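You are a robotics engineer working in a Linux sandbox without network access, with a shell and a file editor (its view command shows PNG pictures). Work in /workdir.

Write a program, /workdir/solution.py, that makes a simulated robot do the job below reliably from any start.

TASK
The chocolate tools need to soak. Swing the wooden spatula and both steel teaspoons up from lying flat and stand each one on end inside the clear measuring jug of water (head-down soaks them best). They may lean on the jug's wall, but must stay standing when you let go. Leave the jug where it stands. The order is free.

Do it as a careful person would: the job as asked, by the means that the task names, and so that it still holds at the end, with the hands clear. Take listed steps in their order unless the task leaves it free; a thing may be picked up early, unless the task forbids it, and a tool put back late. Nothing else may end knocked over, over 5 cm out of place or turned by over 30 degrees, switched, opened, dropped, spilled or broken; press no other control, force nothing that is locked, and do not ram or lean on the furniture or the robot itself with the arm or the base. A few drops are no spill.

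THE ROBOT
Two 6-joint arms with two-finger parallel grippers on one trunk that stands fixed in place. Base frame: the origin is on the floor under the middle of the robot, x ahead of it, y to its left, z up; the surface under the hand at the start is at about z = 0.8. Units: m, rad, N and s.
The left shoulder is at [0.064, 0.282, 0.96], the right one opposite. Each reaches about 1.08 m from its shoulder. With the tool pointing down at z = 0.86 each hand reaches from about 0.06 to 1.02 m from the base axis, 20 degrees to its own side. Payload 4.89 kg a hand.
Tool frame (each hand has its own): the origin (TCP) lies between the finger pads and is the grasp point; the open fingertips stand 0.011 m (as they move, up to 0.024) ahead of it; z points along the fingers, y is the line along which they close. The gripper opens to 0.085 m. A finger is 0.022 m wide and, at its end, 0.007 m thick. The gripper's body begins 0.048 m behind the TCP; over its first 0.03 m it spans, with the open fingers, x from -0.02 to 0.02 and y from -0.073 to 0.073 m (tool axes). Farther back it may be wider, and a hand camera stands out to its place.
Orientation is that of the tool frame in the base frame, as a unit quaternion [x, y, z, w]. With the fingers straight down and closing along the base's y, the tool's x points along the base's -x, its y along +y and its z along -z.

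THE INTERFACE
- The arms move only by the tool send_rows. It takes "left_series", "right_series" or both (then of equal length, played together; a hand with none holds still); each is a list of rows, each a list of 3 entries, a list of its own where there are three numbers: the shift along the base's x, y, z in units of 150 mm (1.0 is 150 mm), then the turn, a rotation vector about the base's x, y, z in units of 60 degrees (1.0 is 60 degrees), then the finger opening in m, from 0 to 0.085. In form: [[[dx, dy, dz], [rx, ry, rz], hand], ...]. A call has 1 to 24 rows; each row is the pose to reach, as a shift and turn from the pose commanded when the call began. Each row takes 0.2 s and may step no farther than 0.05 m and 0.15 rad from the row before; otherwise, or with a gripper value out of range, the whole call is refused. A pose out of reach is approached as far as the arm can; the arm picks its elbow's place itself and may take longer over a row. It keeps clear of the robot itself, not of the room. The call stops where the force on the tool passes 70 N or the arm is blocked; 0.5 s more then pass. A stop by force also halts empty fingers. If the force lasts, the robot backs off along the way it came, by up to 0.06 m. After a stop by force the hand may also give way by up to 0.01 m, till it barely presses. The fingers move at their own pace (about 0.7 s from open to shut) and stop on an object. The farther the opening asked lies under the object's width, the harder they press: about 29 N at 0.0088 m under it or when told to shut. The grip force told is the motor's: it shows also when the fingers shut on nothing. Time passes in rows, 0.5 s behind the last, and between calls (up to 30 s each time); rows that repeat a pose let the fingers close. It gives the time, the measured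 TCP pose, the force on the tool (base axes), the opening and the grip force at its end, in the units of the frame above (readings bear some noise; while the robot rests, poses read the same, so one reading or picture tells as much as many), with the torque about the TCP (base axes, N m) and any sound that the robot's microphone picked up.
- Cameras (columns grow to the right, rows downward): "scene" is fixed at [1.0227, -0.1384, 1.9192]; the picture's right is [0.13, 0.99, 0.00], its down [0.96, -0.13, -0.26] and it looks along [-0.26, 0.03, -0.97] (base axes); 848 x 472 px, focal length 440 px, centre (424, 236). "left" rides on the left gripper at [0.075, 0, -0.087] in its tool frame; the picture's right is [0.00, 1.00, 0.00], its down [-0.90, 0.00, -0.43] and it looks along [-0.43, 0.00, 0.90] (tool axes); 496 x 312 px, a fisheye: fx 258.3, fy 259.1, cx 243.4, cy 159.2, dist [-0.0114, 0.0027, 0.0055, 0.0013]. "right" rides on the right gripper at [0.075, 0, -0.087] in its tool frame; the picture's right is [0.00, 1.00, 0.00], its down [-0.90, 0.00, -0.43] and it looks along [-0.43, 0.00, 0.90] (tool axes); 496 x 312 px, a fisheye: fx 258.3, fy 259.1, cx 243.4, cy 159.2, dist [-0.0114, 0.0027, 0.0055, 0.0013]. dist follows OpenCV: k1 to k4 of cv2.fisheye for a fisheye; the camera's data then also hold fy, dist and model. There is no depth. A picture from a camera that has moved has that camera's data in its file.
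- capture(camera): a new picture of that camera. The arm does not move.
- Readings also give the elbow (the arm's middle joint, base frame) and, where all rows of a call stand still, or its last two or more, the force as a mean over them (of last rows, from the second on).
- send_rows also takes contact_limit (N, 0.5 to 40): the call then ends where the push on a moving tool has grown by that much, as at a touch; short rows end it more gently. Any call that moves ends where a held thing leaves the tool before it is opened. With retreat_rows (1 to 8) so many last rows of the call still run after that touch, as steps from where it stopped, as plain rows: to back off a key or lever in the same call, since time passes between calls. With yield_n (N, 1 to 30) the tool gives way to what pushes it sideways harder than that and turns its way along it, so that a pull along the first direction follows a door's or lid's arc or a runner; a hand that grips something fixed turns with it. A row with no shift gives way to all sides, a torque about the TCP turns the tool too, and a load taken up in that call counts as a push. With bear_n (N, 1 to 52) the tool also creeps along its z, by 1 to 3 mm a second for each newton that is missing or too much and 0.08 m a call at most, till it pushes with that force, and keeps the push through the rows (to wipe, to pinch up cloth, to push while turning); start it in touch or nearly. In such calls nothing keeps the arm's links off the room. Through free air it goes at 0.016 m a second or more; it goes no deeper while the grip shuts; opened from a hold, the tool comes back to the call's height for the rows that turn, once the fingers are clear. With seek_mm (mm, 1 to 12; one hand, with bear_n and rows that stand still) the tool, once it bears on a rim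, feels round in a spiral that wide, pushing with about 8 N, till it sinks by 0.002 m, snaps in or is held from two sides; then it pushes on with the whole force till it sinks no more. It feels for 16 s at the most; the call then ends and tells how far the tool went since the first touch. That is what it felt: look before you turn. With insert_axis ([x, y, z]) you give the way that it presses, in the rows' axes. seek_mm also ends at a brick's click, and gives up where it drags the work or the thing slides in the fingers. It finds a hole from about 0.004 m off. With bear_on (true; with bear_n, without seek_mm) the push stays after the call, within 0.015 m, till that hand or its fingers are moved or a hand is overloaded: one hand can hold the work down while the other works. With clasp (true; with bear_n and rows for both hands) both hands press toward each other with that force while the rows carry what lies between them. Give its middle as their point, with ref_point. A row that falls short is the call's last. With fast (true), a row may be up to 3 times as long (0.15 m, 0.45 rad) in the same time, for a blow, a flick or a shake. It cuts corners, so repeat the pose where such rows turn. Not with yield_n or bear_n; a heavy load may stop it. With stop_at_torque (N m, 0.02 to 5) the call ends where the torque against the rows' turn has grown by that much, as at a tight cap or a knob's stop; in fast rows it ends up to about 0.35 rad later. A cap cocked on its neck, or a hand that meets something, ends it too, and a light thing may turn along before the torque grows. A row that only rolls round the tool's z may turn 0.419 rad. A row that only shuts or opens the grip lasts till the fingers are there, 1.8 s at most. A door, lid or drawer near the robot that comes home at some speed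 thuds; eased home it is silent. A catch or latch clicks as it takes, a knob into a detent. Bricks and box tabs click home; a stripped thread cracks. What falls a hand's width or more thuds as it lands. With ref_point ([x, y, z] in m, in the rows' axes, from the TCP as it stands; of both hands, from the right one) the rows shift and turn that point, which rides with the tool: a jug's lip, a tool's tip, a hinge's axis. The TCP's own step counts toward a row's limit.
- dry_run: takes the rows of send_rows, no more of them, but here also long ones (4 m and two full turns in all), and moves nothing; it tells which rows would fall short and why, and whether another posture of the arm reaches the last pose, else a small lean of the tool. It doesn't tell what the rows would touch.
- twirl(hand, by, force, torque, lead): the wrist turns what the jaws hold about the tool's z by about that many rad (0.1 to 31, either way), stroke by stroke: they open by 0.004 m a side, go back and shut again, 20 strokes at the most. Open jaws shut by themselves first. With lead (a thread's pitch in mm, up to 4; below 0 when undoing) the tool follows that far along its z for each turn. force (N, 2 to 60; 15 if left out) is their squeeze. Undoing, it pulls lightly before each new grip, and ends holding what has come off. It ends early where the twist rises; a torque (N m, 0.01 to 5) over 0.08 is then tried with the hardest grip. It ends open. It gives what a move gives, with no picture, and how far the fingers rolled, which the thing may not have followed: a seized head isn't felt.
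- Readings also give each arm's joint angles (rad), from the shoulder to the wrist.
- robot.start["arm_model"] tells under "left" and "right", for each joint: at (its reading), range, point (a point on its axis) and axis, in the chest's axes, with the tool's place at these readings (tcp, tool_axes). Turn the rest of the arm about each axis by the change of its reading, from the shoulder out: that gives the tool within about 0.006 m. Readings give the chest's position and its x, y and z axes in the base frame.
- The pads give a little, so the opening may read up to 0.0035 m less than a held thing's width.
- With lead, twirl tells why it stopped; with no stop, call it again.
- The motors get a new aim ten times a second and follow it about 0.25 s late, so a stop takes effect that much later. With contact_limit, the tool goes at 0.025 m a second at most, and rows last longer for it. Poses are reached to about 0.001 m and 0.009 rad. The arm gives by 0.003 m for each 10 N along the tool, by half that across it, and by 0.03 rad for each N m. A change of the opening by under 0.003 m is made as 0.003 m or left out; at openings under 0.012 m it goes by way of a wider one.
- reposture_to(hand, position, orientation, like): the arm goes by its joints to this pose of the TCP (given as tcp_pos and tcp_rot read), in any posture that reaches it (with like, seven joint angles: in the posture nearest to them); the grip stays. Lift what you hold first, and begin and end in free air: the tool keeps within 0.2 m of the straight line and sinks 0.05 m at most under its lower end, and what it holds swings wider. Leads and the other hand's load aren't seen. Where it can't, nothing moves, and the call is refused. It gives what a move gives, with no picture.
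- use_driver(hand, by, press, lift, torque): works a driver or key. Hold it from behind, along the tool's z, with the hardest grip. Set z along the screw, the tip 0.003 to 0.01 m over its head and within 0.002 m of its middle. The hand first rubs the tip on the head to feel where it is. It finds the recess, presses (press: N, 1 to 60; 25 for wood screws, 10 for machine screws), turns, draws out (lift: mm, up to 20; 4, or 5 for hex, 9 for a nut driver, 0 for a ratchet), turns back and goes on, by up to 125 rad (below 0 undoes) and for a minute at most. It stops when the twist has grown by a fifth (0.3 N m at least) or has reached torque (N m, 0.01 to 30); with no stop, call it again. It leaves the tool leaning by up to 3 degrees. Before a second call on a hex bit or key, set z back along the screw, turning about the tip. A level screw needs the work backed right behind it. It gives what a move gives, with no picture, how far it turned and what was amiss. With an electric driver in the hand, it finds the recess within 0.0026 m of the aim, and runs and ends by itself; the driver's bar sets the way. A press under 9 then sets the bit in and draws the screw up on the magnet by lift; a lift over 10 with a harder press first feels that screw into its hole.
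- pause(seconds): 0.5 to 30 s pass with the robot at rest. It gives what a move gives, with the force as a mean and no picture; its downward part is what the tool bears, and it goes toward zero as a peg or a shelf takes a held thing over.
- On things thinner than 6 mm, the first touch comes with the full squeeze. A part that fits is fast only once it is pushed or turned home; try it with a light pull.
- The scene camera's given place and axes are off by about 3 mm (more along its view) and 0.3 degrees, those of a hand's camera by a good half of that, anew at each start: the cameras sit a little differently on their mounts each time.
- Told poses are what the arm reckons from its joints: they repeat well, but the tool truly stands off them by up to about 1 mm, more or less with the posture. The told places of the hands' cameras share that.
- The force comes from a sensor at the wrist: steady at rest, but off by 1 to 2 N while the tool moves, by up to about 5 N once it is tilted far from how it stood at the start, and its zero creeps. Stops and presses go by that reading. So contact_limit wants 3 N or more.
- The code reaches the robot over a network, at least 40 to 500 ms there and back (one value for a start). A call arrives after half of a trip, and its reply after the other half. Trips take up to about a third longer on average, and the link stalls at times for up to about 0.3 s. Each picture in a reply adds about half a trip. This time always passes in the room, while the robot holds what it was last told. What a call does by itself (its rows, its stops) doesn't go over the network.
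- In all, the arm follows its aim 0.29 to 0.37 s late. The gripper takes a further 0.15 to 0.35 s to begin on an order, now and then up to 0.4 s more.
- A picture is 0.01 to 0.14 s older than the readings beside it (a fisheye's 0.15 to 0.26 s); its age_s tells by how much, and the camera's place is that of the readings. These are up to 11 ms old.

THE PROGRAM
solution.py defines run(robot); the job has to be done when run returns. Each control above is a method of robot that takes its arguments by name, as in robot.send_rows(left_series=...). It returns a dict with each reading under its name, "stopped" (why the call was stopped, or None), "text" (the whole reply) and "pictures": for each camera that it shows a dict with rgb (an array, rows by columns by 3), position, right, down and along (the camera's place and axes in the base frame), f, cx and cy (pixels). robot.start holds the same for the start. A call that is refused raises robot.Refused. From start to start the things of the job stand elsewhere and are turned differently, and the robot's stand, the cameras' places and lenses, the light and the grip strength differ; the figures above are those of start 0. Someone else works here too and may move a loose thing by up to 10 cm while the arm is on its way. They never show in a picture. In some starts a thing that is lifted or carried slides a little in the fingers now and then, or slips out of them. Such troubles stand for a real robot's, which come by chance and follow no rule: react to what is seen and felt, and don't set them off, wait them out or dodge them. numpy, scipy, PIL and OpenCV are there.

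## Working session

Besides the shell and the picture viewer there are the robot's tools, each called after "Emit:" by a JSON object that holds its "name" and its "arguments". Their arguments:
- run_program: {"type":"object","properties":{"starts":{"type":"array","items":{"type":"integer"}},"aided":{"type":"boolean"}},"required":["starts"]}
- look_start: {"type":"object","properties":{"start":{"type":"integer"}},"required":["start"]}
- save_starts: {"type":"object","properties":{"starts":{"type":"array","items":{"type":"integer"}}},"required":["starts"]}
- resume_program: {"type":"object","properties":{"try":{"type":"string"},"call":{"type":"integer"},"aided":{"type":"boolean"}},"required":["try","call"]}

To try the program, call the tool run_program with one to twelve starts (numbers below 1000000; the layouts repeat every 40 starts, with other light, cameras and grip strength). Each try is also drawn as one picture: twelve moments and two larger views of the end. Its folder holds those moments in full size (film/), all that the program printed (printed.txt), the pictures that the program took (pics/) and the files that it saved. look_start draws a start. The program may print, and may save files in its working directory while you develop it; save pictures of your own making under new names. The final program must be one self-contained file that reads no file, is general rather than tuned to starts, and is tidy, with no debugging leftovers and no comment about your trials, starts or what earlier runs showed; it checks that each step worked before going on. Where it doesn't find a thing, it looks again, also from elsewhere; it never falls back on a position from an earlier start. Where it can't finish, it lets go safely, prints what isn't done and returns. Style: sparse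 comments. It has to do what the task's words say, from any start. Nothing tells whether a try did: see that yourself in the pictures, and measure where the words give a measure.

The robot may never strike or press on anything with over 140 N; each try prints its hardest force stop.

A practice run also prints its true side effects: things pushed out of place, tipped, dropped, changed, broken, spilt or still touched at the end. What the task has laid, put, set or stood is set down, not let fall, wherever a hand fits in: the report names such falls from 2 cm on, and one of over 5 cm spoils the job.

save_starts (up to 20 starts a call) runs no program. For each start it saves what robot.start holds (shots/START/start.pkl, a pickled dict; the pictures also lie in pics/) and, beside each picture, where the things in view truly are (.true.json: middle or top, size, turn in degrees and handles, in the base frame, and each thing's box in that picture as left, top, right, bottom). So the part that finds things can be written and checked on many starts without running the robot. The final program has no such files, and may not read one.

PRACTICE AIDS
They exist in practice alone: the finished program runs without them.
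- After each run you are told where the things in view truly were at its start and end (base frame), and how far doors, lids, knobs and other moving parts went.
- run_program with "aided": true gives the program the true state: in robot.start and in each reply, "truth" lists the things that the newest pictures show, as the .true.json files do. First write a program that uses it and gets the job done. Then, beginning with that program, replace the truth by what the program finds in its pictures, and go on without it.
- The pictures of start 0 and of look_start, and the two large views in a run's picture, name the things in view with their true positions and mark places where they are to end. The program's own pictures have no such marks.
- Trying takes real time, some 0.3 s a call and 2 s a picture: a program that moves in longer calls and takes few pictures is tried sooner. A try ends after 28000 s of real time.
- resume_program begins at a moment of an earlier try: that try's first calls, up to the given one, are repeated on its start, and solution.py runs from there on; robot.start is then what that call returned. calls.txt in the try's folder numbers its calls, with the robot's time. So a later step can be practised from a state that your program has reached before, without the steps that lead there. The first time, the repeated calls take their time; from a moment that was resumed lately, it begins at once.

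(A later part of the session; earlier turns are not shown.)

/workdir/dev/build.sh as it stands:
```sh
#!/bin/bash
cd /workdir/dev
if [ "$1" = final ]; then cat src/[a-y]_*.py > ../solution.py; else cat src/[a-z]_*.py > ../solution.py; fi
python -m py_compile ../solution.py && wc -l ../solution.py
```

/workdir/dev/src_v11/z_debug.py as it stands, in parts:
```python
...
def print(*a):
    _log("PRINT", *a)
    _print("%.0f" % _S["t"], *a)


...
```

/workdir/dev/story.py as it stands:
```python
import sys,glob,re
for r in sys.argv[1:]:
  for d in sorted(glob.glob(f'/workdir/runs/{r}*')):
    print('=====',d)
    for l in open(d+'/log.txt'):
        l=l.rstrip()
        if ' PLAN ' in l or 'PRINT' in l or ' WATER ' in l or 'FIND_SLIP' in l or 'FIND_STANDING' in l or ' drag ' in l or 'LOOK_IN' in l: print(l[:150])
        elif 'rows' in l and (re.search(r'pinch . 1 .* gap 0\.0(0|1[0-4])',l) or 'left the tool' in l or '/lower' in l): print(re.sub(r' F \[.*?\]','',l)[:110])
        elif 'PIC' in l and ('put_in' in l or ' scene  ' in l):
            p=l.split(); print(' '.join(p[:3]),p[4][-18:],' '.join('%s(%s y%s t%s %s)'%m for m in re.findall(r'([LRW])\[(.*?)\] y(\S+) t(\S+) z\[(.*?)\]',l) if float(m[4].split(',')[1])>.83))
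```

```bash
cd /workdir/dev; awk 'length>120{print FILENAME": "FNR}' src/[a-y]*.py; ./build.sh
```

```text
1569 ../solution.py
```

Emit:
{"name": "run_program", "arguments": {"starts": [34,74,114,77,117,367,372,106,70,73,79,76], "aided": true}}

```text
start 34: the program ran to its end; ended at 610 s after 321 calls; force stops 0; side effects: none; picture: runs/041_start34/film.png
truly, at the start (base frame, m): stirring spoon middle [1.011, 0.096, 0.807], turned -3.0 degrees; measuring jug middle [0.688, 0.051, 0.872], turned 175.0 degrees; teaspoon middle [0.868, -0.154, 0.807], turned 59.0 degrees; wooden spatula middle [0.621, 0.313, 0.806], turned -84.0 degrees
truly, at the end (base frame, m): stirring spoon middle [0.687, 0.022, 0.871], turned 62.0 degrees; measuring jug middle [0.688, 0.051, 0.872], turned 175.0 degrees; teaspoon middle [0.729, 0.074, 0.872], turned -136.0 degrees; wooden spatula middle [0.655, 0.067, 0.95], turned -15.0 degrees
245 Trying again: no teaspoon in sight on the table
322 Trying again: no teaspoon within reach at [1.16 0.31 0.8 ]
425 Trying again: no teaspoon in sight on the table
609 The spatula and both teaspoons stand in the jug.

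start 74: the program ran to its end; ended at 376 s after 190 calls; force stops 0; side effects: none; picture: runs/041_start74/film.png
truly, at the start (base frame, m): stirring spoon middle [1.011, 0.096, 0.807], turned -3.0 degrees; measuring jug middle [0.688, 0.051, 0.872], turned 175.0 degrees; teaspoon middle [0.868, -0.154, 0.807], turned 59.0 degrees; wooden spatula middle [0.621, 0.313, 0.806], turned -84.0 degrees
truly, at the end (base frame, m): stirring spoon middle [0.7, 0.013, 0.872], turned 78.0 degrees; measuring jug middle [0.688, 0.051, 0.872], turned 175.0 degrees; teaspoon middle [0.735, 0.066, 0.872], turned -144.0 degrees; wooden spatula middle [0.658, 0.072, 0.943], turned -23.0 degrees
376 The spatula and both teaspoons stand in the jug.

start 114: the program ran to its end; ended at 595 s after 324 calls; force stops 0; side effects: none; picture: runs/041_start114/film.png
truly, at the start (base frame, m): stirring spoon middle [1.011, 0.096, 0.807], turned -3.0 degrees; measuring jug middle [0.688, 0.051, 0.872], turned 175.0 degrees; teaspoon middle [0.868, -0.154, 0.807], turned 59.0 degrees; wooden spatula middle [0.621, 0.313, 0.806], turned -84.0 degrees
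truly, at the end (base frame, m): stirring spoon middle [0.702, 0.013, 0.872], turned 84.0 degrees; measuring jug middle [0.688, 0.051, 0.872], turned 175.0 degrees; teaspoon middle [0.733, 0.07, 0.872], turned -147.0 degrees; wooden spatula middle [0.657, 0.074, 0.95], turned -28.0 degrees
248 Trying again: the teaspoon has rolled in the fingers
258 Backing off: the left hand did not arrive (stopped in row 9 (left hand): the held thing left the tool; the commanded pose is now the measured one)
312 Trying again: the teaspoon has rolled in the fingers
321 Backing off: the left hand did not arrive (stopped in row 10 (left hand): the held thing left the tool; the commanded pose is now the measured one)
380 Trying again: the teaspoon has rolled in the fingers
445 Trying again: the left hand did not arrive (stopped in row 5 (left hand): the held thing left the tool; the commanded pose is now the measured one)
594 The spatula and both teaspoons stand in the jug.

start 77: the program ran to its end; ended at 376 s after 207 calls; force stops 0; side effects: none; picture: runs/041_start77/film.png
truly, at the start (base frame, m): stirring spoon middle [0.952, 0.225, 0.807], turned 16.0 degrees; measuring jug middle [0.676, -0.202, 0.872], turned 112.0 degrees; teaspoon middle [1.027, -0.071, 0.807], turned -10.0 degrees; wooden spatula middle [0.729, 0.369, 0.806], turned -102.0 degrees
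truly, at the end (base frame, m): stirring spoon middle [0.709, -0.237, 0.871], turned 127.0 degrees; measuring jug middle [0.676, -0.202, 0.872], turned 112.0 degrees; teaspoon middle [0.651, -0.235, 0.872], turned 22.0 degrees; wooden spatula middle [0.681, -0.163, 0.951], turned -89.0 degrees
truly, parts that move: ink pad lid turns from 0 (shut) to 178 (open) degrees: 178 at the start, 178 to 178 on the way, 178 at the end
376 The spatula and both teaspoons stand in the jug.

start 117: the program ran to its end; ended at 412 s after 261 calls; force stops 0; side effects: none; picture: runs/041_start117/film.png
truly, at the start (base frame, m): stirring spoon middle [0.952, 0.225, 0.807], turned 17.0 degrees; measuring jug middle [0.676, -0.201, 0.872], turned 112.0 degrees; teaspoon middle [1.027, -0.071, 0.807], turned -10.0 degrees; wooden spatula middle [0.729, 0.369, 0.806], turned -102.0 degrees
truly, at the end (base frame, m): stirring spoon middle [0.661, -0.187, 0.872], turned -59.0 degrees; measuring jug middle [0.676, -0.201, 0.872], turned 112.0 degrees; teaspoon middle [0.717, -0.212, 0.872], turned -169.0 degrees; wooden spatula middle [0.665, -0.264, 0.951], turned 70.0 degrees
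truly, parts that move: ink pad lid turns from 0 (shut) to 178 (open) degrees: 178 at the start, 178 to 178 on the way, 178 at the end
412 The spatula and both teaspoons stand in the jug.

start 367: the program ran to its end; ended at 607 s after 365 calls; force stops 0; side effects: none; picture: runs/041_start367/film.png
truly, at the start (base frame, m): stirring spoon middle [0.932, 0.118, 0.807], turned 15.0 degrees; measuring jug middle [0.732, -0.101, 0.872], turned 89.0 degrees; teaspoon middle [0.902, -0.216, 0.807], turned -12.0 degrees; wooden spatula middle [0.676, 0.17, 0.806], turned -54.0 degrees
truly, at the end (base frame, m): stirring spoon middle [0.763, -0.133, 0.872], turned 129.0 degrees; measuring jug middle [0.732, -0.101, 0.872], turned 89.0 degrees; teaspoon middle [0.73, -0.08, 0.872], turned -94.0 degrees; wooden spatula middle [0.689, -0.143, 0.95], turned 37.0 degrees
truly, parts that move: ink pad lid turns from 0 (shut) to 178 (open) degrees: 178 at the start, 178 to 178 on the way, 178 at the end
140 Trying again: the teaspoon has rolled in the fingers
185 Trying again: the left hand did not arrive (stopped in row 3 (left hand): the held thing left the tool; the commanded pose is now the measured one)
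230 Trying again: the teaspoon has rolled in the fingers
354 Trying again: missed the teaspoon
598 Backing off: no clear way for the left arm
607 The spatula and both teaspoons stand in the jug.

start 372: the program ran to its end; ended at 496 s after 284 calls; force stops 0; side effects: none; picture: runs/041_start372/film.png
truly, at the start (base frame, m): stirring spoon middle [1.056, 0.214, 0.807], turned 3.0 degrees; measuring jug middle [0.669, -0.052, 0.872], turned 25.0 degrees; teaspoon middle [1.001, -0.117, 0.807], turned -51.0 degrees; wooden spatula middle [0.664, 0.284, 0.806], turned -25.0 degrees
truly, at the end (base frame, m): stirring spoon middle [0.689, -0.076, 0.872], turned 153.0 degrees; measuring jug middle [0.669, -0.052, 0.872], turned 25.0 degrees; teaspoon middle [0.658, -0.022, 0.872], turned -88.0 degrees; wooden spatula middle [0.63, -0.103, 0.952], turned 60.0 degrees
truly, parts that move: ink pad lid turns from 0 (shut) to 178 (open) degrees: 178 at the start, 178 to 178 on the way, 178 at the end
248 Trying again: the right hand did not arrive (stopped in row 3 (right hand): the held thing left the tool; the commanded pose is now the measured one)
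338 Trying again: the right hand did not arrive (stopped in row 3 (right hand): the held thing left the tool; the commanded pose is now the measured one)
495 The spatula and both teaspoons stand in the jug.

start 106: the program ran to its end; ended at 590 s after 349 calls; force stops 0; side effects: none; picture: runs/041_start106/film.png
truly, at the start (base frame, m): stirring spoon middle [1.015, 0.107, 0.807], turned 70.0 degrees; measuring jug middle [0.636, -0.288, 0.872], turned 100.0 degrees; teaspoon middle [0.952, -0.284, 0.807], turned 174.0 degrees; wooden spatula middle [0.729, 0.275, 0.806], turned 67.0 degrees
truly, at the end (base frame, m): stirring spoon middle [0.641, -0.305, 0.854], turned 121.0 degrees; measuring jug middle [0.636, -0.288, 0.872], turned 100.0 degrees; teaspoon middle [0.674, -0.304, 0.872], turned 179.0 degrees; wooden spatula middle [0.595, -0.331, 0.951], turned 34.0 degrees
203 Trying again: the right hand did not arrive (stopped in row 3 (right hand): the held thing left the tool; the commanded pose is now the measured one)
273 Trying again: the right hand did not arrive (stopped in row 3 (right hand): the held thing left the tool; the commanded pose is now the measured one)
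318 Trying again: the right hand did not arrive (stopped in row 3 (right hand): the held thing left the tool; the commanded pose is now the measured one)
367 Trying again: the right hand did not arrive (stopped in row 24 (right hand): the held thing left the tool; the commanded pose is now the measured one)
420 Trying again: the right hand did not arrive (stopped in row 7 (right hand): the held thing left the tool; the commanded pose is now the measured one)
590 The spatula and both teaspoons stand in the jug.

start 70: the program ran to its end; ended at 386 s after 232 calls; force stops 0; side effects: none; picture: runs/041_start70/film.png
truly, at the start (base frame, m): stirring spoon middle [1.088, 0.164, 0.807], turned 100.0 degrees; measuring jug middle [0.659, -0.17, 0.872], turned 2.0 degrees; teaspoon middle [1.014, -0.169, 0.807], turned 164.0 degrees; wooden spatula middle [0.682, 0.143, 0.806], turned 128.0 degrees
truly, at the end (base frame, m): stirring spoon middle [0.654, -0.136, 0.872], turned -95.0 degrees; measuring jug middle [0.659, -0.17, 0.872], turned 2.0 degrees; teaspoon middle [0.673, -0.19, 0.872], turned 139.0 degrees; wooden spatula middle [0.605, -0.204, 0.951], turned 43.0 degrees
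truly, parts that move: ink pad lid turns from 0 (shut) to 178 (open) degrees: 178 at the start, 178 to 178 on the way, 178 at the end
386 The spatula and both teaspoons stand in the jug.

start 73: the program ran to its end; ended at 461 s after 272 calls; force stops 0; side effects: none; picture: runs/041_start73/film.png
truly, at the start (base frame, m): stirring spoon middle [1.015, 0.15, 0.807], turned 106.0 degrees; measuring jug middle [0.878, -0.005, 0.872], turned 5.0 degrees; teaspoon middle [0.944, -0.214, 0.807], turned -25.0 degrees; wooden spatula middle [0.72, 0.207, 0.806], turned 49.0 degrees
truly, at the end (base frame, m): stirring spoon middle [0.887, 0.021, 0.872], turned -130.0 degrees; measuring jug middle [0.878, -0.005, 0.872], turned 5.0 degrees; teaspoon middle [0.894, -0.026, 0.872], turned 154.0 degrees; wooden spatula middle [0.804, -0.016, 0.949], turned 11.0 degrees
92 Trying again: the left hand did not arrive (stopped in row 3 (left hand): the held thing left the tool; the commanded pose is now the measured one)
288 Trying again: the teaspoon has rolled in the fingers
461 The spatula and both teaspoons stand in the jug.

start 79: the program ran to its end; ended at 332 s after 215 calls; force stops 0; side effects: none; picture: runs/041_start79/film.png
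truly, at the start (base frame, m): stirring spoon middle [0.818, 0.385, 0.807], turned -89.0 degrees; measuring jug middle [0.609, -0.055, 0.872], turned -2.0 degrees; teaspoon middle [0.9, -0.146, 0.807], turned -45.0 degrees; wooden spatula middle [0.634, 0.166, 0.806], turned 23.0 degrees
truly, at the end (base frame, m): stirring spoon middle [0.624, -0.072, 0.872], turned 157.0 degrees; measuring jug middle [0.609, -0.055, 0.872], turned -2.0 degrees; teaspoon middle [0.594, -0.018, 0.872], turned -93.0 degrees; wooden spatula middle [0.549, -0.08, 0.952], turned 33.0 degrees
44 Trying again: missed the teaspoon
331 The spatula and both teaspoons stand in the jug.

start 76: the program ran to its end; ended at 422 s after 271 calls; force stops 0; side effects: none; picture: runs/041_start76/film.png
truly, at the start (base frame, m): stirring spoon middle [0.827, 0.393, 0.807], turned -102.0 degrees; measuring jug middle [0.661, -0.243, 0.872], turned 142.0 degrees; teaspoon middle [1.031, -0.272, 0.807], turned 97.0 degrees; wooden spatula middle [0.691, 0.091, 0.806], turned -65.0 degrees
truly, at the end (base frame, m): stirring spoon middle [0.661, -0.287, 0.872], turned 68.0 degrees; measuring jug middle [0.661, -0.243, 0.872], turned 141.0 degrees; teaspoon middle [0.707, -0.252, 0.872], turned 168.0 degrees; wooden spatula middle [0.638, -0.214, 0.951], turned -51.0 degrees
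truly, parts that move: ink pad lid turns from 0 (shut) to 178 (open) degrees: 178 at the start, 178 to 178 on the way, 178 at the end; peg jaw turns from 0 (shut) to 14 (open) degrees: -0 at the start, -0 to -0 on the way, -0 at the end
157 Trying again: missed the teaspoon
266 Trying again: the teaspoon has rolled in the fingers
422 The spatula and both teaspoons stand in the jug.
```

```bash
cd /workdir/dev; grep -h LEANT ../runs/041*/log.txt | head -3; python story.py 041_start106 | cut -c1-200 | tail -32; echo; grep "FIND_TOOLS\|SURVEY\|PLAN\|PRINT\|SPOT_AGAIN\|PIC" ../runs/041_start34/log.txt | cut -c1-210 | sed -n 14,110p
```

```text
 317.6   rows take/pick_up r 3 [0.5935, 0.2234, 0.923] gap 0.0 stopped in row 3 (right hand): the held thing l
 317.6 PRINT Trying again: the right hand did not arrive (stopped in row 3 (right hand): the held thing left the tool; the commanded pose is now the m
 325.6 PLAN [Grip(right u-0.033 tilt56 rev0 skew0 c0.02), None] 0.0s
 366.8   rows put_in/look_at_jug/go r 24 [0.6691, -0.0964, 1.0736] gap 0.0 stopped in row 24 (right hand): the
 366.8 PRINT Trying again: the right hand did not arrive (stopped in row 24 (right hand): the held thing left the tool; the commanded pose is now the 
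 373.2 PLAN [Grip(right u-0.003 tilt0 rev0 skew0 c0.04), teaspoon(0.686 0.000 y0 s1.00)] 6.1s
 419.7   rows take/lay_down/go r 7 [0.6834, 0.0001, 0.9246] gap 0.0 stopped in row 7 (right hand): the held th
 419.7 PRINT Trying again: the right hand did not arrive (stopped in row 7 (right hand): the held thing left the tool; the commanded pose is now the m
 431.0 PLAN [Grip(right u-0.033 tilt51 rev0 skew0 c0.11), None] 0.0s
473.4 PIC 25 put_in/look_at_jug L(0.726, -0.298, 1.036 y-59 t117 0.971, 1.102) R(0.674, -0.304, 0.872 y-179 t79 0.802, 0.942)
 473.4 FIND_SLIP [0.0, 0.02] 0.1s
 482.9   rows put_in/lower r 8 [0.6283, -0.2872, 0.9394] gap 0.0087
 486.6   rows put_in/lower r 24 [0.6287, -0.2866, 0.9241] gap 0.0087 TOUCH
487.7 PIC 26 put_in/lower L(0.625, -0.28, 0.874 y-60 t96 0.803, 0.944) R(0.674, -0.304, 0.872 y-179 t79 0.802, 0.942)
498.3 PIC 27 let_go/look_at_jug L(0.641, -0.305, 0.854 y121 t49 0.796, 0.913) R(0.674, -0.304, 0.872 y-179 t79 0.802, 0.942)
 498.3 FIND_STANDING [2.174, 0.157] 0.0s
509.4 PIC 28 ecount/look_at_jug L(0.641, -0.305, 0.854 y121 t49 0.796, 0.913) R(0.674, -0.304, 0.872 y-179 t79 0.802, 0.942)
 509.4 FIND_STANDING [-0.783, 0.080] 0.0s
514.7 PIC 29 ecount/look_at_jug L(0.641, -0.305, 0.854 y121 t49 0.796, 0.913) R(0.674, -0.304, 0.872 y-179 t79 0.802, 0.942)
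 514.7 FIND_STANDING [2.423, 0.174] 0.0s
523.9 PIC 30 ecount/look_at_jug L(0.641, -0.305, 0.854 y121 t49 0.796, 0.913) R(0.674, -0.304, 0.872 y-179 t79 0.802, 0.942)
 523.9 FIND_STANDING [-0.984, 0.750] 0.0s
 528.3 PLAN [Grip(right u-0.035 tilt50 rev0 skew0 c0.00), None] 0.0s
563.5 PIC 33 put_in/look_at_jug L(0.641, -0.305, 0.854 y121 t49 0.796, 0.913) R(0.674, -0.304, 0.872 y-179 t79 0.802, 0.942) W(0.633, -0.213, 1.107 y30 t59 0.976, 1.238)
 563.5 FIND_SLIP [-0.0, -0.002] 0.0s
 572.9   rows put_in/lower r 8 [0.6098, -0.3207, 1.0167] gap 0.012
 577.0   rows put_in/lower r 24 [0.61, -0.3212, 0.9995] gap 0.0115 TOUCH
578.1 PIC 34 put_in/lower L(0.641, -0.305, 0.854 y121 t49 0.796, 0.913) R(0.674, -0.304, 0.872 y-180 t79 0.802, 0.942) W(0.598, -0.328, 0.952 y30 t84 0.803, 1.1)
584.3 PIC 35 put_in/let_go L(0.641, -0.305, 0.854 y121 t49 0.796, 0.913) R(0.674, -0.304, 0.872 y179 t79 0.802, 0.942) W(0.595, -0.331, 0.951 y34 t82 0.803, 1.099)
 584.3 FIND_STANDING [3.737, 0.829] 0.0s
 589.5 PRINT The spatula and both teaspoons stand in the jug.
589.5 PIC 36 L[0.641, L(0.641, -0.305, 0.854 y121 t49 0.796, 0.913) R(0.674, -0.304, 0.872 y179 t79 0.802, 0.942) W(0.595, -0.331, 0.951 y34 t82 0.803, 1.099)

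  92.9 FIND_TOOLS [spatula(1.230 -0.459 y178 s0.51), spatula(0.624 0.316 y-83 s0.51), spatula(1.229 -0.520 y177 s0.41), spatula(1.227 -0.498 y-173 s0.40)] 2.8s
  92.9 FIND_TOOLS [teaspoon(1.015 0.100 y-1 s0.55), teaspoon(1.116 0.446 y95 s0.46), teaspoon(1.129 -0.558 y126 s0.45), teaspoon(1.136 -0.486 y-135 s0.45)] 4.4s
  92.9 SURVEY teaspoon(1.015 0.100 y-1 s0.55) 11.5s
  92.9 PLAN [Hook(left u-0.025 tilt48 rev0 skew-60 c4.35) beside -0.024, teaspoon(0.990 0.143 y-1 s1.00)] 7.5s
  92.9 PLAN [Hook(left u-0.025 tilt48 rev0 skew-60 c4.35) beside -0.024, teaspoon(0.990 0.143 y-1 s1.00)] 4.6s
 117.3 PIC 8 left take/hover_over L[1.011, 0.096, 0.807] y-3 t0 z[0.8, 0.814] J[0.688, 0.051, 0.872] y175 t0 z[0.8, 0.945] R[0.729, 0.074, 0.872] y-136 t78 z[0.802, 0.942] W[0.621, 0.313, 0.806] y-84 t0 z[0.8, 
 117.3 FIND_TOOLS [teaspoon(1.008 0.095 y-3 s0.57), teaspoon(1.086 0.131 y-137 s0.33), teaspoon(0.892 0.025 y-30 s0.31), teaspoon(1.029 -0.073 y175 s0.30)] 2.1s
 117.3 SPOT_AGAIN teaspoon(1.008 0.095 y-3 s0.57) 2.1s
 146.2 PIC 9 scene survey L[1.012, 0.114, 0.807] y-22 t18 z[0.796, 0.819] J[0.688, 0.051, 0.872] y175 t0 z[0.8, 0.945] R[0.729, 0.074, 0.872] y-136 t78 z[0.802, 0.942] W[0.621, 0.313, 0.806] y-84 t0 z[0.8, 0.81
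 146.2 FIND_TOOLS [spatula(0.624 0.317 y-83 s0.50), spatula(1.229 -0.520 y177 s0.41), spatula(1.227 -0.498 y-173 s0.40), spatula(1.109 0.402 y-86 s0.39)] 7.2s
 146.2 FIND_TOOLS [teaspoon(1.018 0.118 y-23 s0.51), teaspoon(1.136 -0.486 y-136 s0.46), teaspoon(1.129 -0.558 y126 s0.45), teaspoon(1.115 0.516 y89 s0.42)] 8.9s
 158.4 PIC 10 right survey/sweep/overlook L[1.012, 0.114, 0.807] y-22 t18 z[0.796, 0.819] J[0.688, 0.051, 0.872] y175 t0 z[0.8, 0.945] R[0.729, 0.074, 0.872] y-136 t78 z[0.802, 0.942] W[0.621, 0.313, 0.806] y-8
 158.4 FIND_TOOLS [teaspoon(1.031 -0.076 y11 s0.39), teaspoon(0.856 0.002 y-111 s0.34), teaspoon(1.103 -0.487 y113 s0.33), teaspoon(0.869 -0.066 y129 s0.32)] 4.8s
 174.2 PIC 11 left survey/sweep/overlook L[1.012, 0.114, 0.807] y-22 t18 z[0.796, 0.819] J[0.688, 0.051, 0.872] y175 t0 z[0.8, 0.945] R[0.729, 0.074, 0.872] y-136 t78 z[0.802, 0.942] W[0.621, 0.313, 0.806] y-84
 174.2 FIND_TOOLS [teaspoon(0.954 -0.070 y8 s0.35), teaspoon(1.018 0.080 y-57 s0.35), teaspoon(1.038 0.303 y-30 s0.33), teaspoon(0.985 0.087 y-149 s0.31)] 3.3s
 181.5 PIC 12 left survey/sweep/overlook L[1.012, 0.114, 0.807] y-22 t18 z[0.796, 0.819] J[0.688, 0.051, 0.872] y175 t0 z[0.8, 0.945] R[0.729, 0.074, 0.872] y-136 t78 z[0.802, 0.942] W[0.621, 0.313, 0.806] y-84
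 181.5 FIND_TOOLS [teaspoon(1.013 0.117 y-25 s0.48), teaspoon(0.834 -0.004 y89 s0.34), teaspoon(0.630 0.313 y-88 s0.33), teaspoon(0.529 0.036 y97 s0.33)] 4.8s
 192.5 PIC 13 right survey/sweep/overlook L[1.012, 0.114, 0.807] y-22 t18 z[0.796, 0.819] J[0.688, 0.051, 0.872] y175 t0 z[0.8, 0.945] R[0.729, 0.074, 0.872] y-136 t78 z[0.802, 0.942] W[0.621, 0.313, 0.806] y-8
 192.5 FIND_TOOLS [teaspoon(0.826 -0.026 y-74 s0.40), teaspoon(1.036 -0.062 y-168 s0.37), teaspoon(1.156 -0.431 y165 s0.36), teaspoon(1.135 -0.459 y154 s0.35)] 2.7s
 206.0 PIC 14 left survey/sweep/overlook L[1.012, 0.114, 0.807] y-22 t18 z[0.796, 0.819] J[0.688, 0.051, 0.872] y175 t0 z[0.8, 0.945] R[0.729, 0.074, 0.872] y-136 t78 z[0.802, 0.942] W[0.621, 0.313, 0.806] y-84
 206.0 FIND_TOOLS [teaspoon(1.012 0.115 y-24 s0.50), teaspoon(1.065 0.302 y-20 s0.41), teaspoon(0.682 0.109 y-26 s0.37), teaspoon(0.899 0.068 y-1 s0.35)] 1.9s
 212.2 PIC 15 left survey/sweep/overlook L[1.012, 0.114, 0.807] y-22 t18 z[0.796, 0.819] J[0.688, 0.051, 0.872] y175 t0 z[0.8, 0.945] R[0.729, 0.074, 0.872] y-136 t78 z[0.802, 0.942] W[0.621, 0.313, 0.806] y-84
 212.2 FIND_TOOLS [teaspoon(1.183 0.369 y-180 s0.49), teaspoon(1.034 0.511 y-98 s0.39), teaspoon(1.029 0.072 y-178 s0.37), teaspoon(1.006 0.119 y156 s0.35)] 1.8s
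 224.4 PIC 16 left survey/recount/look_at_jug L[1.012, 0.114, 0.807] y-22 t18 z[0.796, 0.819] J[0.688, 0.051, 0.872] y175 t0 z[0.8, 0.945] R[0.729, 0.074, 0.872] y-136 t78 z[0.802, 0.942] W[0.621, 0.313, 0.806]
 230.5 PIC 17 left survey/recount/look_at_jug L[1.012, 0.114, 0.807] y-22 t18 z[0.796, 0.819] J[0.688, 0.051, 0.872] y175 t0 z[0.8, 0.945] R[0.729, 0.074, 0.872] y-136 t78 z[0.802, 0.942] W[0.621, 0.313, 0.806]
 241.2 PIC 18 left survey/recount/look_at_jug L[1.012, 0.114, 0.807] y-22 t18 z[0.796, 0.819] J[0.688, 0.051, 0.872] y175 t0 z[0.8, 0.945] R[0.729, 0.074, 0.872] y-136 t78 z[0.802, 0.942] W[0.621, 0.313, 0.806]
 245.4 PIC 19 left survey/recount/look_at_jug L[1.012, 0.114, 0.807] y-22 t18 z[0.796, 0.819] J[0.688, 0.051, 0.872] y175 t0 z[0.8, 0.945] R[0.729, 0.074, 0.872] y-136 t78 z[0.802, 0.942] W[0.621, 0.313, 0.806]
 245.4 PRINT Trying again: no teaspoon in sight on the table
 255.5 PIC 20 scene survey L[1.012, 0.114, 0.807] y-22 t18 z[0.796, 0.819] J[0.688, 0.051, 0.872] y175 t0 z[0.8, 0.945] R[0.729, 0.074, 0.872] y-136 t78 z[0.802, 0.942] W[0.621, 0.313, 0.806] y-84 t0 z[0.8, 0.8
 255.5 FIND_TOOLS [spatula(0.624 0.316 y-83 s0.53), spatula(1.230 -0.459 y178 s0.51), spatula(1.229 -0.520 y177 s0.41), spatula(1.227 -0.498 y-173 s0.40)] 3.2s
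 255.5 FIND_TOOLS [teaspoon(1.018 0.117 y-23 s0.50), teaspoon(1.135 -0.486 y-135 s0.46), teaspoon(1.129 -0.557 y126 s0.45), teaspoon(1.115 0.514 y89 s0.42)] 3.7s
 266.6 PIC 21 right survey/sweep/overlook L[1.012, 0.114, 0.807] y-22 t18 z[0.796, 0.819] J[0.688, 0.051, 0.872] y175 t0 z[0.8, 0.945] R[0.729, 0.074, 0.872] y-136 t78 z[0.802, 0.942] W[0.621, 0.313, 0.806] y-8
 266.6 FIND_TOOLS [teaspoon(0.520 -0.284 y98 s0.35), teaspoon(0.805 -0.058 y-20 s0.32), teaspoon(0.438 -0.319 y38 s0.32), teaspoon(0.461 -0.422 y-32 s0.31)] 2.5s
 278.7 PIC 22 left survey/sweep/overlook L[1.012, 0.114, 0.807] y-22 t18 z[0.796, 0.819] J[0.688, 0.051, 0.872] y175 t0 z[0.8, 0.945] R[0.729, 0.074, 0.872] y-136 t78 z[0.802, 0.942] W[0.621, 0.313, 0.806] y-84
 278.7 FIND_TOOLS [teaspoon(0.952 -0.068 y9 s0.37), teaspoon(0.503 0.276 y-71 s0.32), teaspoon(0.478 0.195 y42 s0.31), teaspoon(0.524 -0.180 y96 s0.30)] 2.6s
 286.6 PIC 23 left survey/sweep/overlook L[1.012, 0.114, 0.807] y-22 t18 z[0.796, 0.819] J[0.688, 0.051, 0.872] y175 t0 z[0.8, 0.945] R[0.729, 0.074, 0.872] y-136 t78 z[0.802, 0.942] W[0.621, 0.313, 0.806] y-84
 286.6 FIND_TOOLS [teaspoon(0.422 0.462 y16 s0.44), teaspoon(1.000 0.122 y160 s0.39), teaspoon(0.428 0.504 y-33 s0.39), teaspoon(0.460 0.429 y77 s0.35)] 2.6s
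 297.9 PIC 24 right survey/sweep/overlook L[1.012, 0.114, 0.807] y-22 t18 z[0.796, 0.819] J[0.688, 0.051, 0.872] y175 t0 z[0.8, 0.945] R[0.729, 0.074, 0.872] y-136 t78 z[0.802, 0.942] W[0.621, 0.313, 0.806] y-8
 297.9 FIND_TOOLS [teaspoon(0.955 0.022 y173 s0.37), teaspoon(0.648 0.050 y-41 s0.37), teaspoon(0.755 0.050 y-138 s0.35), teaspoon(0.830 -0.018 y-78 s0.35)] 2.7s
 311.5 PIC 25 left survey/sweep/overlook L[1.012, 0.114, 0.807] y-22 t18 z[0.796, 0.819] J[0.688, 0.051, 0.872] y175 t0 z[0.8, 0.945] R[0.729, 0.074, 0.872] y-136 t78 z[0.802, 0.942] W[0.621, 0.313, 0.806] y-84
 311.5 FIND_TOOLS [teaspoon(1.155 0.315 y-159 s0.53), teaspoon(1.012 0.115 y-25 s0.50), teaspoon(1.160 0.288 y172 s0.39), teaspoon(0.894 -0.071 y177 s0.39)] 2.7s
 311.5 SURVEY teaspoon(1.155 0.315 y-159 s0.53) 96.8s
 311.5 PLAN [None, None] 2.9s
 321.8 PIC 26 left rake_in/overlook L[1.012, 0.114, 0.807] y-22 t18 z[0.796, 0.819] J[0.688, 0.051, 0.872] y175 t0 z[0.8, 0.945] R[0.729, 0.074, 0.872] y-136 t78 z[0.802, 0.942] W[0.621, 0.313, 0.806] y-84 t0 z
 321.8 FIND_TOOLS [teaspoon(1.181 0.369 y179 s0.48), teaspoon(1.216 0.371 y8 s0.47), teaspoon(1.111 0.439 y90 s0.39), teaspoon(1.275 0.431 y-99 s0.38)] 4.5s
 321.8 SPOT_AGAIN None 4.5s
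 321.8 PRINT Trying again: no teaspoon within reach at [1.16 0.31 0.8 ]
 330.6 PIC 27 scene survey L[1.012, 0.114, 0.807] y-22 t18 z[0.796, 0.819] J[0.688, 0.051, 0.872] y175 t0 z[0.8, 0.945] R[0.729, 0.074, 0.872] y-136 t78 z[0.802, 0.942] W[0.621, 0.313, 0.806] y-84 t0 z[0.8, 0.8
 330.6 FIND_TOOLS [spatula(0.624 0.316 y-83 s0.50), spatula(1.229 -0.521 y177 s0.40), spatula(1.225 -0.493 y-170 s0.40), spatula(1.109 0.402 y-87 s0.39)] 2.8s
 330.6 FIND_TOOLS [teaspoon(1.018 0.118 y-23 s0.51), teaspoon(1.119 0.433 y-83 s0.48), teaspoon(1.135 -0.485 y-133 s0.46), teaspoon(1.129 -0.557 y126 s0.45)] 3.9s
 342.3 PIC 28 right survey/sweep/overlook L[1.012, 0.114, 0.807] y-22 t18 z[0.796, 0.819] J[0.688, 0.051, 0.872] y175 t0 z[0.8, 0.945] R[0.729, 0.074, 0.872] y-136 t78 z[0.802, 0.942] W[0.621, 0.313, 0.806] y-8
 342.3 FIND_TOOLS [teaspoon(0.804 -0.053 y-27 s0.32), teaspoon(0.876 -0.006 y-2 s0.32), teaspoon(0.440 -0.320 y44 s0.31), teaspoon(0.461 -0.420 y-33 s0.30)] 2.6s
 353.7 PIC 29 left survey/sweep/overlook L[1.012, 0.114, 0.807] y-22 t18 z[0.796, 0.819] J[0.688, 0.051, 0.872] y175 t0 z[0.8, 0.945] R[0.729, 0.074, 0.872] y-136 t78 z[0.802, 0.942] W[0.621, 0.313, 0.806] y-84
 353.7 FIND_TOOLS [teaspoon(0.952 -0.068 y9 s0.38), teaspoon(0.529 0.277 y-105 s0.37), teaspoon(0.524 -0.179 y96 s0.35), teaspoon(0.506 0.273 y-75 s0.33)] 5.2s
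 360.9 PIC 30 left survey/sweep/overlook L[1.012, 0.114, 0.807] y-22 t18 z[0.796, 0.819] J[0.688, 0.051, 0.872] y175 t0 z[0.8, 0.945] R[0.729, 0.074, 0.872] y-136 t78 z[0.802, 0.942] W[0.621, 0.313, 0.806] y-84
 360.9 FIND_TOOLS [teaspoon(0.420 0.465 y13 s0.44), teaspoon(0.844 0.512 y-87 s0.37), teaspoon(0.893 0.497 y-132 s0.35), teaspoon(0.461 0.426 y76 s0.35)] 2.8s
 371.5 PIC 31 right survey/sweep/overlook L[1.012, 0.114, 0.807] y-22 t18 z[0.796, 0.819] J[0.688, 0.051, 0.872] y175 t0 z[0.8, 0.945] R[0.729, 0.074, 0.872] y-136 t78 z[0.802, 0.942] W[0.621, 0.313, 0.806] y-8
 371.5 FIND_TOOLS [teaspoon(1.040 -0.071 y7 s0.38), teaspoon(0.647 0.051 y-43 s0.37), teaspoon(0.757 0.051 y-138 s0.36), teaspoon(0.956 0.025 y177 s0.36)] 4.2s
 383.9 PIC 32 left survey/sweep/overlook L[1.012, 0.114, 0.807] y-22 t18 z[0.796, 0.819] J[0.688, 0.051, 0.872] y175 t0 z[0.8, 0.945] R[0.729, 0.074, 0.872] y-136 t78 z[0.802, 0.942] W[0.621, 0.313, 0.806] y-84
 383.9 FIND_TOOLS [teaspoon(1.156 0.315 y-159 s0.52), teaspoon(1.011 0.116 y-26 s0.49), teaspoon(1.165 0.293 y174 s0.39), teaspoon(0.832 0.003 y85 s0.35)] 2.8s
 390.9 PIC 33 left survey/sweep/overlook L[1.012, 0.114, 0.807] y-22 t18 z[0.796, 0.819] J[0.688, 0.051, 0.872] y175 t0 z[0.8, 0.945] R[0.729, 0.074, 0.872] y-136 t78 z[0.802, 0.942] W[0.621, 0.313, 0.806] y-84
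 390.9 FIND_TOOLS [teaspoon(1.191 0.238 y130 s0.42), teaspoon(0.632 0.308 y-83 s0.40), teaspoon(1.020 0.511 y-81 s0.39), teaspoon(1.189 0.364 y173 s0.34)] 3.2s
 403.9 PIC 34 left survey/recount/look_at_jug L[1.012, 0.114, 0.807] y-22 t18 z[0.796, 0.819] J[0.688, 0.051, 0.872] y175 t0 z[0.8, 0.945] R[0.729, 0.074, 0.872] y-136 t78 z[0.802, 0.942] W[0.621, 0.313, 0.806]
 410.1 PIC 35 left survey/recount/look_at_jug L[1.012, 0.114, 0.807] y-22 t18 z[0.796, 0.819] J[0.688, 0.051, 0.872] y175 t0 z[0.8, 0.945] R[0.729, 0.074, 0.872] y-136 t78 z[0.802, 0.942] W[0.621, 0.313, 0.806]
 420.8 PIC 36 left survey/recount/look_at_jug L[1.012, 0.114, 0.807] y-22 t18 z[0.796, 0.819] J[0.688, 0.051, 0.872] y175 t0 z[0.8, 0.945] R[0.729, 0.074, 0.872] y-136 t78 z[0.802, 0.942] W[0.621, 0.313, 0.806]
 424.9 PIC 37 left survey/recount/look_at_jug L[1.012, 0.114, 0.807] y-22 t18 z[0.796, 0.819] J[0.688, 0.051, 0.872] y175 t0 z[0.8, 0.945] R[0.729, 0.074, 0.872] y-136 t78 z[0.802, 0.942] W[0.621, 0.313, 0.806]
 424.9 PRINT Trying again: no teaspoon in sight on the table
 435.1 PIC 38 scene survey L[1.012, 0.114, 0.807] y-22 t18 z[0.796, 0.819] J[0.688, 0.051, 0.872] y175 t0 z[0.8, 0.945] R[0.729, 0.074, 0.872] y-136 t78 z[0.802, 0.942] W[0.621, 0.313, 0.806] y-84 t0 z[0.8, 0.8
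 435.1 FIND_TOOLS [spatula(0.624 0.316 y-83 s0.52), spatula(1.231 -0.459 y178 s0.51), spatula(1.229 -0.520 y177 s0.41), spatula(1.227 -0.498 y-173 s0.40)] 3.2s
 435.1 FIND_TOOLS [teaspoon(1.018 0.118 y-23 s0.51), teaspoon(1.119 0.433 y-83 s0.48), teaspoon(1.135 -0.485 y-133 s0.46), teaspoon(1.129 -0.558 y126 s0.45)] 4.3s
 435.1 SURVEY spatula(0.624 0.316 y-83 s0.52) 10.4s
 435.1 PLAN [Grip(left u-0.035 tilt50 rev0 skew0 c0.00), None] 0.0s
 448.0 PIC 39 left take/hover_over L[1.012, 0.114, 0.807] y-22 t18 z[0.796, 0.819] J[0.688, 0.051, 0.872] y175 t0 z[0.8, 0.945] R[0.729, 0.074, 0.872] y-136 t78 z[0.802, 0.942] W[0.621, 0.313, 0.806] y-84 t0 z[
 448.0 FIND_TOOLS [spatula(0.619 0.315 y-84 s0.64), spatula(0.615 0.354 y96 s0.32), spatula(0.906 0.447 y-96 s0.30), spatula(0.647 0.082 y98 s0.26)] 3.0s
 448.0 SPOT_AGAIN spatula(0.619 0.315 y-84 s0.64) 3.0s
 476.2 PIC 40 left put_in/look_at_jug L[1.012, 0.114, 0.807] y-22 t18 z[0.796, 0.819] J[0.688, 0.051, 0.872] y175 t0 z[0.8, 0.945] R[0.729, 0.074, 0.872] y-136 t78 z[0.802, 0.942] W[0.693, 0.136, 1.106] y161 t5
 491.6 PIC 41 left put_in/lower L[1.012, 0.114, 0.807] y-22 t18 z[0.796, 0.819] J[0.688, 0.051, 0.872] y175 t0 z[0.8, 0.945] R[0.729, 0.074, 0.872] y-136 t78 z[0.802, 0.942] W[0.662, 0.066, 0.951] y-19 t98 z[0.
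 498.9 PIC 42 left put_in/let_go L[1.012, 0.114, 0.807] y-22 t18 z[0.796, 0.819] J[0.688, 0.051, 0.872] y175 t0 z[0.8, 0.945] R[0.729, 0.074, 0.872] y-136 t78 z[0.802, 0.942] W[0.655, 0.067, 0.95] y-15 t101 z[0
 504.6 PIC 43 scene survey L[1.012, 0.114, 0.807] y-22 t18 z[0.796, 0.819] J[0.688, 0.051, 0.872] y175 t0 z[0.8, 0.945] R[0.729, 0.074, 0.872] y-136 t78 z[0.802, 0.942] W[0.655, 0.067, 0.95] y-15 t101 z[0.802, 
 504.6 FIND_TOOLS [teaspoon(1.018 0.118 y-23 s0.51), teaspoon(1.119 0.433 y-83 s0.47), teaspoon(1.136 -0.486 y-135 s0.46), teaspoon(1.130 -0.557 y126 s0.45)] 3.7s
 504.6 SURVEY teaspoon(1.018 0.118 y-23 s0.51) 6.6s
 504.6 PLAN [Grip(left u-0.033 tilt51 rev0 skew0 c0.16), None] 0.0s
 504.6 PLAN [Grip(left u-0.033 tilt51 rev0 skew0 c0.16), None] 0.0s
 518.5 PIC 44 left take/hover_over L[1.012, 0.114, 0.807] y-22 t18 z[0.796, 0.819] J[0.688, 0.051, 0.872] y175 t0 z[0.8, 0.945] R[0.729, 0.074, 0.872] y-136 t78 z[0.802, 0.942] W[0.655, 0.067, 0.95] y-15 t101 z
 518.5 FIND_TOOLS [teaspoon(1.011 0.112 y-23 s0.46), teaspoon(1.139 0.302 y-152 s0.36), teaspoon(0.951 -0.003 y-2 s0.32), teaspoon(1.049 0.263 y16 s0.31)] 2.0s
 518.5 SPOT_AGAIN None 2.0s
 531.1 PIC 45 left take/hover_over/overlook L[1.012, 0.114, 0.807] y-22 t18 z[0.796, 0.819] J[0.688, 0.051, 0.872] y175 t0 z[0.8, 0.945] R[0.729, 0.074, 0.872] y-136 t78 z[0.802, 0.942] W[0.655, 0.067, 0.95] y-
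 531.1 FIND_TOOLS [teaspoon(1.012 0.115 y-25 s0.47), teaspoon(1.001 0.304 y-146 s0.37), teaspoon(1.154 0.260 y139 s0.34), teaspoon(1.099 0.020 y101 s0.27)] 1.5s
 531.1 SPOT_AGAIN teaspoon(1.012 0.115 y-25 s0.47) 1.5s
 531.1 PLAN [Grip(left u-0.033 tilt51 rev0 skew0 c0.72), None] 0.0s
 542.2 PIC 46 left take/hover_over L[1.012, 0.114, 0.807] y-22 t18 z[0.796, 0.819] J[0.688, 0.051, 0.872] y175 t0 z[0.8, 0.945] R[0.729, 0.074, 0.872] y-136 t78 z[0.802, 0.942] W[0.655, 0.067, 0.95] y-15 t101 z
 542.2 FIND_TOOLS [teaspoon(1.010 0.113 y-24 s0.44), teaspoon(1.156 0.307 y-162 s0.33), teaspoon(0.932 0.058 y10 s0.32), teaspoon(1.047 0.270 y9 s0.29)] 1.5s
 542.2 SPOT_AGAIN teaspoon(1.010 0.113 y-24 s0.44) 1.5s
 572.5 PIC 47 left put_in/look_at_jug L[0.79, 0.074, 1.037] y85 t63 z[0.971, 1.104] J[0.688, 0.051, 0.872] y175 t0 z[0.8, 0.945] R[0.729, 0.074, 0.872] y-136 t78 z[0.802, 0.942] W[0.655, 0.067, 0.95] y-15 t101 
 588.4 PIC 48 left put_in/lower L[0.693, 0.03, 0.873] y73 t84 z[0.802, 0.944] J[0.688, 0.051, 0.872] y175 t0 z[0.8, 0.945] R[0.729, 0.074, 0.872] y-136 t78 z[0.802, 0.942] W[0.655, 0.067, 0.95] y-15 t101 z[0.80
 601.0 PIC 49 left put_in/let_go/look_at_jug L[0.687, 0.022, 0.871] y62 t76 z[0.801, 0.941] J[0.688, 0.051, 0.872] y175 t0 z[0.8, 0.945] R[0.729, 0.074, 0.872] y-136 t78 z[0.802, 0.942] W[0.655, 0.067, 0.95] y-
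 609.1 PRINT The spatula and both teaspoons stand in the jug.
```

```bash
cd /workdir/dev; cat > t60.py <<'E'
# every release of a spoon: how it stood in the fingers and how it ended
import glob,re,collections
rows=[]
for d in sorted(glob.glob('/workdir/runs/0[1-9]*')):
    try: L=open(d+'/log.txt').read().split('\n')
    except: continue
    P=[(n,l,{m[0]:(eval('['+m[1]+']'),int(m[2]),int(m[3]),eval('['+m[4]+']')) for m in re.findall(r'([LRWJ])\[(.*?)\] y(\S+) t(\S+) z\[(.*?)\]',l)}) for n,l in enumerate(L) if ' PIC ' in l]
    for k,(n,l,T) in enumerate(P[:-1]):
        if 'put_in/lower' in l and 'let_go/look' in P[k+1][1]:
            pre=P[k-1][2]
            s=[s for s in 'LR' if s in pre and pre[s][0][2]>.98]
            if not s or s[0] not in T or s[0] not in P[k+1][2]: continue
            s=s[0]; A=P[k+1][2][s]; E=P[-1][2].get(s)
            st=[x for x in L[:n] if ' STAND ' in x][-1]; pl=[x for x in L[:n] if ' PLAN ' in x][-1]; sl=[x for x in L[:n] if ' FIND_SLIP ' in x][-1]
            rw=[x for x in L[:n] if 'rows' in x][-1]
            rows.append((T[s][2],d[14:],pre[s][2],T[s][3],A[2],A[0][2],E and E[0][2],re.search(r'tilt\d+',pl).group(0),sl.split('SLIP')[1].split(']')[0],rw.split('gap')[1][:7],'TOUCH' in rw))
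print(len(rows),sorted(collections.Counter(r[0] for r in rows).items()))
print('face down or low:')
for r in rows:
    if r[2]>105 or r[5]<.866 or (r[6] and r[6]<.866) or r[0]>88: print(r)
E
python t60.py
```

```text
Traceback (most recent call last):
  File "/workdir/dev/t60.py", line 14, in <module>
    st=[x for x in L[:n] if ' STAND ' in x][-1]; pl=[x for x in L[:n] if ' PLAN ' in x][-1]; sl=[x for x in L[:n] if ' FIND_SLIP ' in x][-1]
                                                                                                ~~~~~~~~~~~~~~~~~~~~~~~~~~~~~~~~~~~~~~~~^^^^
IndexError: list index out of range
```

```bash
cd /workdir/dev; sed -i "s/sl=\[x for x in L\[:n\] if ' FIND_SLIP ' in x\]\[-1\]/sl=(['SLIP -]']+[x for x in L[:n] if ' FIND_SLIP ' in x])[-1]/" t60.py; python t60.py; sed -n '/ 473.4 PIC/,/ 498.3 PIC/p' ../runs/041_start106/log.txt | cut -c1-190
```

```text
339 [(79, 2), (81, 2), (82, 32), (83, 41), (84, 120), (85, 99), (86, 20), (87, 1), (89, 1), (95, 2), (96, 1), (97, 1), (98, 1), (99, 5), (100, 3), (101, 1), (102, 1), (103, 1), (104, 1), (105, 1), (106, 1), (107, 2)]
face down or low:
(101, '011_start1', 68, [0.801, 0.944], 111, 0.868, 0.868, 'tilt56', ' -', ' 0.0029', True)
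(89, '011_start1', 107, [0.804, 0.944], 48, 0.855, 0.855, 'tilt56', ' -', ' 0.0085', True)
(100, '011_start2', 100, [0.802, 0.944], 111, 0.864, 0.854, 'tilt56', ' -', ' 0.0029', True)
(87, '011_start2', 68, [0.803, 0.944], 80, 0.872, 0.863, 'tilt56', ' -', ' 0.0081', True)
(99, '011_start4', 98, [0.802, 0.944], 97, 0.863, 0.855, 'tilt56', ' -', ' 0.0028', True)
(99, '011_start6', 97, [0.802, 0.944], 121, 0.866, 0.866, 'tilt56', ' -', ' 0.0023', True)
(99, '011_start6', 97, [0.801, 0.944], 110, 0.864, 0.856, 'tilt51', ' -', ' 0.0023', True)
(100, '011_start8', 99, [0.801, 0.944], 104, 0.871, 0.871, 'tilt51', ' -', ' 0.0027', True)
(105, '012_start19', 117, [0.803, 0.942], 113, 0.87, 0.87, 'tilt51', ' [0.004, 0.222', ' 0.0088', True)
(103, '012_start6', 112, [0.803, 0.942], 112, 0.87, 0.87, 'tilt56', ' [0.002, 0.176', ' 0.0088', True)
(102, '012_start6', 117, [0.803, 0.943], 111, 0.871, 0.87, 'tilt51', ' [0.002, 0.151', ' 0.0085', True)
(84, '013_start0', 67, [0.802, 0.944], 80, 0.872, 0.856, 'tilt56', ' [0.001, 0.008', ' 0.008 ', True)
(85, '013_start0', 67, [0.802, 0.944], 80, 0.872, 0.855, 'tilt56', ' [0.001, 0.002', ' 0.008 ', True)
(99, '017_start10', 113, [0.803, 0.943], 110, 0.871, 0.871, 'tilt56', ' [0.0, 0.11', ' 0.0087', True)
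(104, '017_start56', 118, [0.803, 0.942], 113, 0.87, 0.87, 'tilt51', ' [0.002, 0.193', ' 0.0087', True)
(100, '019_start80', 113, [0.803, 0.943], 109, 0.871, 0.871, 'tilt56', ' [0.0, 0.115', ' 0.0088', True)
(95, '019_start99', 112, [0.803, 0.944], 107, 0.872, 0.872, 'tilt56', ' [0.0, 0.039', ' 0.0088', True)
(99, '019_start99', 112, [0.803, 0.943], 110, 0.871, 0.871, 'tilt56', ' [0.0, 0.103', ' 0.0088', True)
(106, '021_start139', 118, [0.803, 0.941], 114, 0.869, 0.87, 'tilt51', ' [-0.001, 0.228', ' 0.0084', True)
(95, '022_start129', 112, [0.803, 0.944], 107, 0.872, 0.872, 'tilt56', ' [0.0, 0.029', ' 0.0088', True)
(97, '026_start163', 117, [0.803, 0.944], 107, 0.872, 0.872, 'tilt51', ' [-0.004, 0.064', ' 0.0084', True)
(98, '029_start240', 110, [0.803, 0.944], 108, 0.871, 0.871, 'tilt56', ' [-0.009, 0.118', ' 0.0085', True)
(107, '031_start127', 112, [0.818, 0.956], 113, 0.87, 0.87, 'tilt56', ' [0.0, 0.261', ' 0.0085', False)
(107, '031_start139', 118, [0.814, 0.952], 113, 0.87, 0.87, 'tilt51', ' [0.0, 0.234', ' 0.0084', False)
(85, '031_start81', 67, [0.809, 0.951], 80, 0.872, 0.81, 'tilt56', ' [0.002, 0.001', ' 0.0079', False)
(96, '041_start106', 117, [0.803, 0.944], 49, 0.854, 0.854, 'tilt51', ' [0.0, 0.02', ' 0.0087', True)
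 473.4 PIC 25 right put_in/look_at_jug L[0.726, -0.298, 1.036] y-59 t117 z[0.971, 1.102] J[0.636, -0.288, 0.872] y100 t0 z[0.8, 0.945] R[0.674, -0.304, 0.872] y-179 t79 z[0.802, 0.942] W[0.7
 473.4 FIND_JUG jug(0.639 -0.306 y249 s0.42) 0.1s
 473.4 FIND_SLIP [0.0, 0.02] 0.1s
 473.4 STAND stand(side120 [ 0.6282 -0.2869  0.9227] z[-0.25  0.43 -0.87] c0.15) 0.0s
 475.9   rows put_in/go r 6 [0.6282, -0.2873, 1.0913] gap 0.0087 F [1.6, 0.7, -1.6]  
 475.9 NEAR put_in/lower hand 11 links 46
 482.9   rows put_in/lower r 8 [0.6283, -0.2872, 0.9394] gap 0.0087 F [1.3, 0.0, -1.5]  
 482.9 NEAR put_in/lower hand 1 links 12
 486.6   rows put_in/lower r 24 [0.6287, -0.2866, 0.9241] gap 0.0087 F [1.4, 0.9, -0.9] TOUCH 
 487.7 PIC 26 right put_in/lower L[0.625, -0.28, 0.874] y-60 t96 z[0.803, 0.944] J[0.636, -0.288, 0.872] y100 t0 z[0.8, 0.945] R[0.674, -0.304, 0.872] y-179 t79 z[0.802, 0.942] W[0.729, 0.27
 487.7 NEAR put_in/let_go hand 10 links 32
 488.9   rows put_in/let_go r 1 [0.6288, -0.2866, 0.9241] gap 0.0087 F [1.4, 0.3, -1.1]  
 488.9 NEAR put_in/let_go hand 8 links 32
 490.6   rows put_in/let_go r 1 [0.6288, -0.2866, 0.9241] gap 0.0157 F [1.4, 0.5, -0.9]  
 490.6 NEAR put_in/let_go hand 8 links 32
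 492.3   rows put_in/let_go r 4 [0.6359, -0.2997, 0.9804] gap 0.0157 F [0.9, 0.6, -1.4]  
 493.6   rows put_in/let_go r 2 [0.6359, -0.2995, 1.0413] gap 0.0157 F [1.3, 1.0, -1.7]  
 495.4   rows put_in/let_go/look_at_jug/go r 5 [0.654, -0.332, 1.1293] gap 0.0157 F [-0.4, 0.4, -1.8]  
 497.1   rows put_in/let_go/look_at_jug/go r 1 [0.6538, -0.3318, 1.1293] gap 0.0851 F [-0.8, 0.2, -1.2]  
 498.3 PIC 27 right put_in/let_go/look_at_jug L[0.641, -0.305, 0.854] y121 t49 z[0.796, 0.913] J[0.636, -0.288, 0.872] y100 t0 z[0.8, 0.945] R[0.674, -0.304, 0.872] y-179 t79 z[0.802, 0.942]
```

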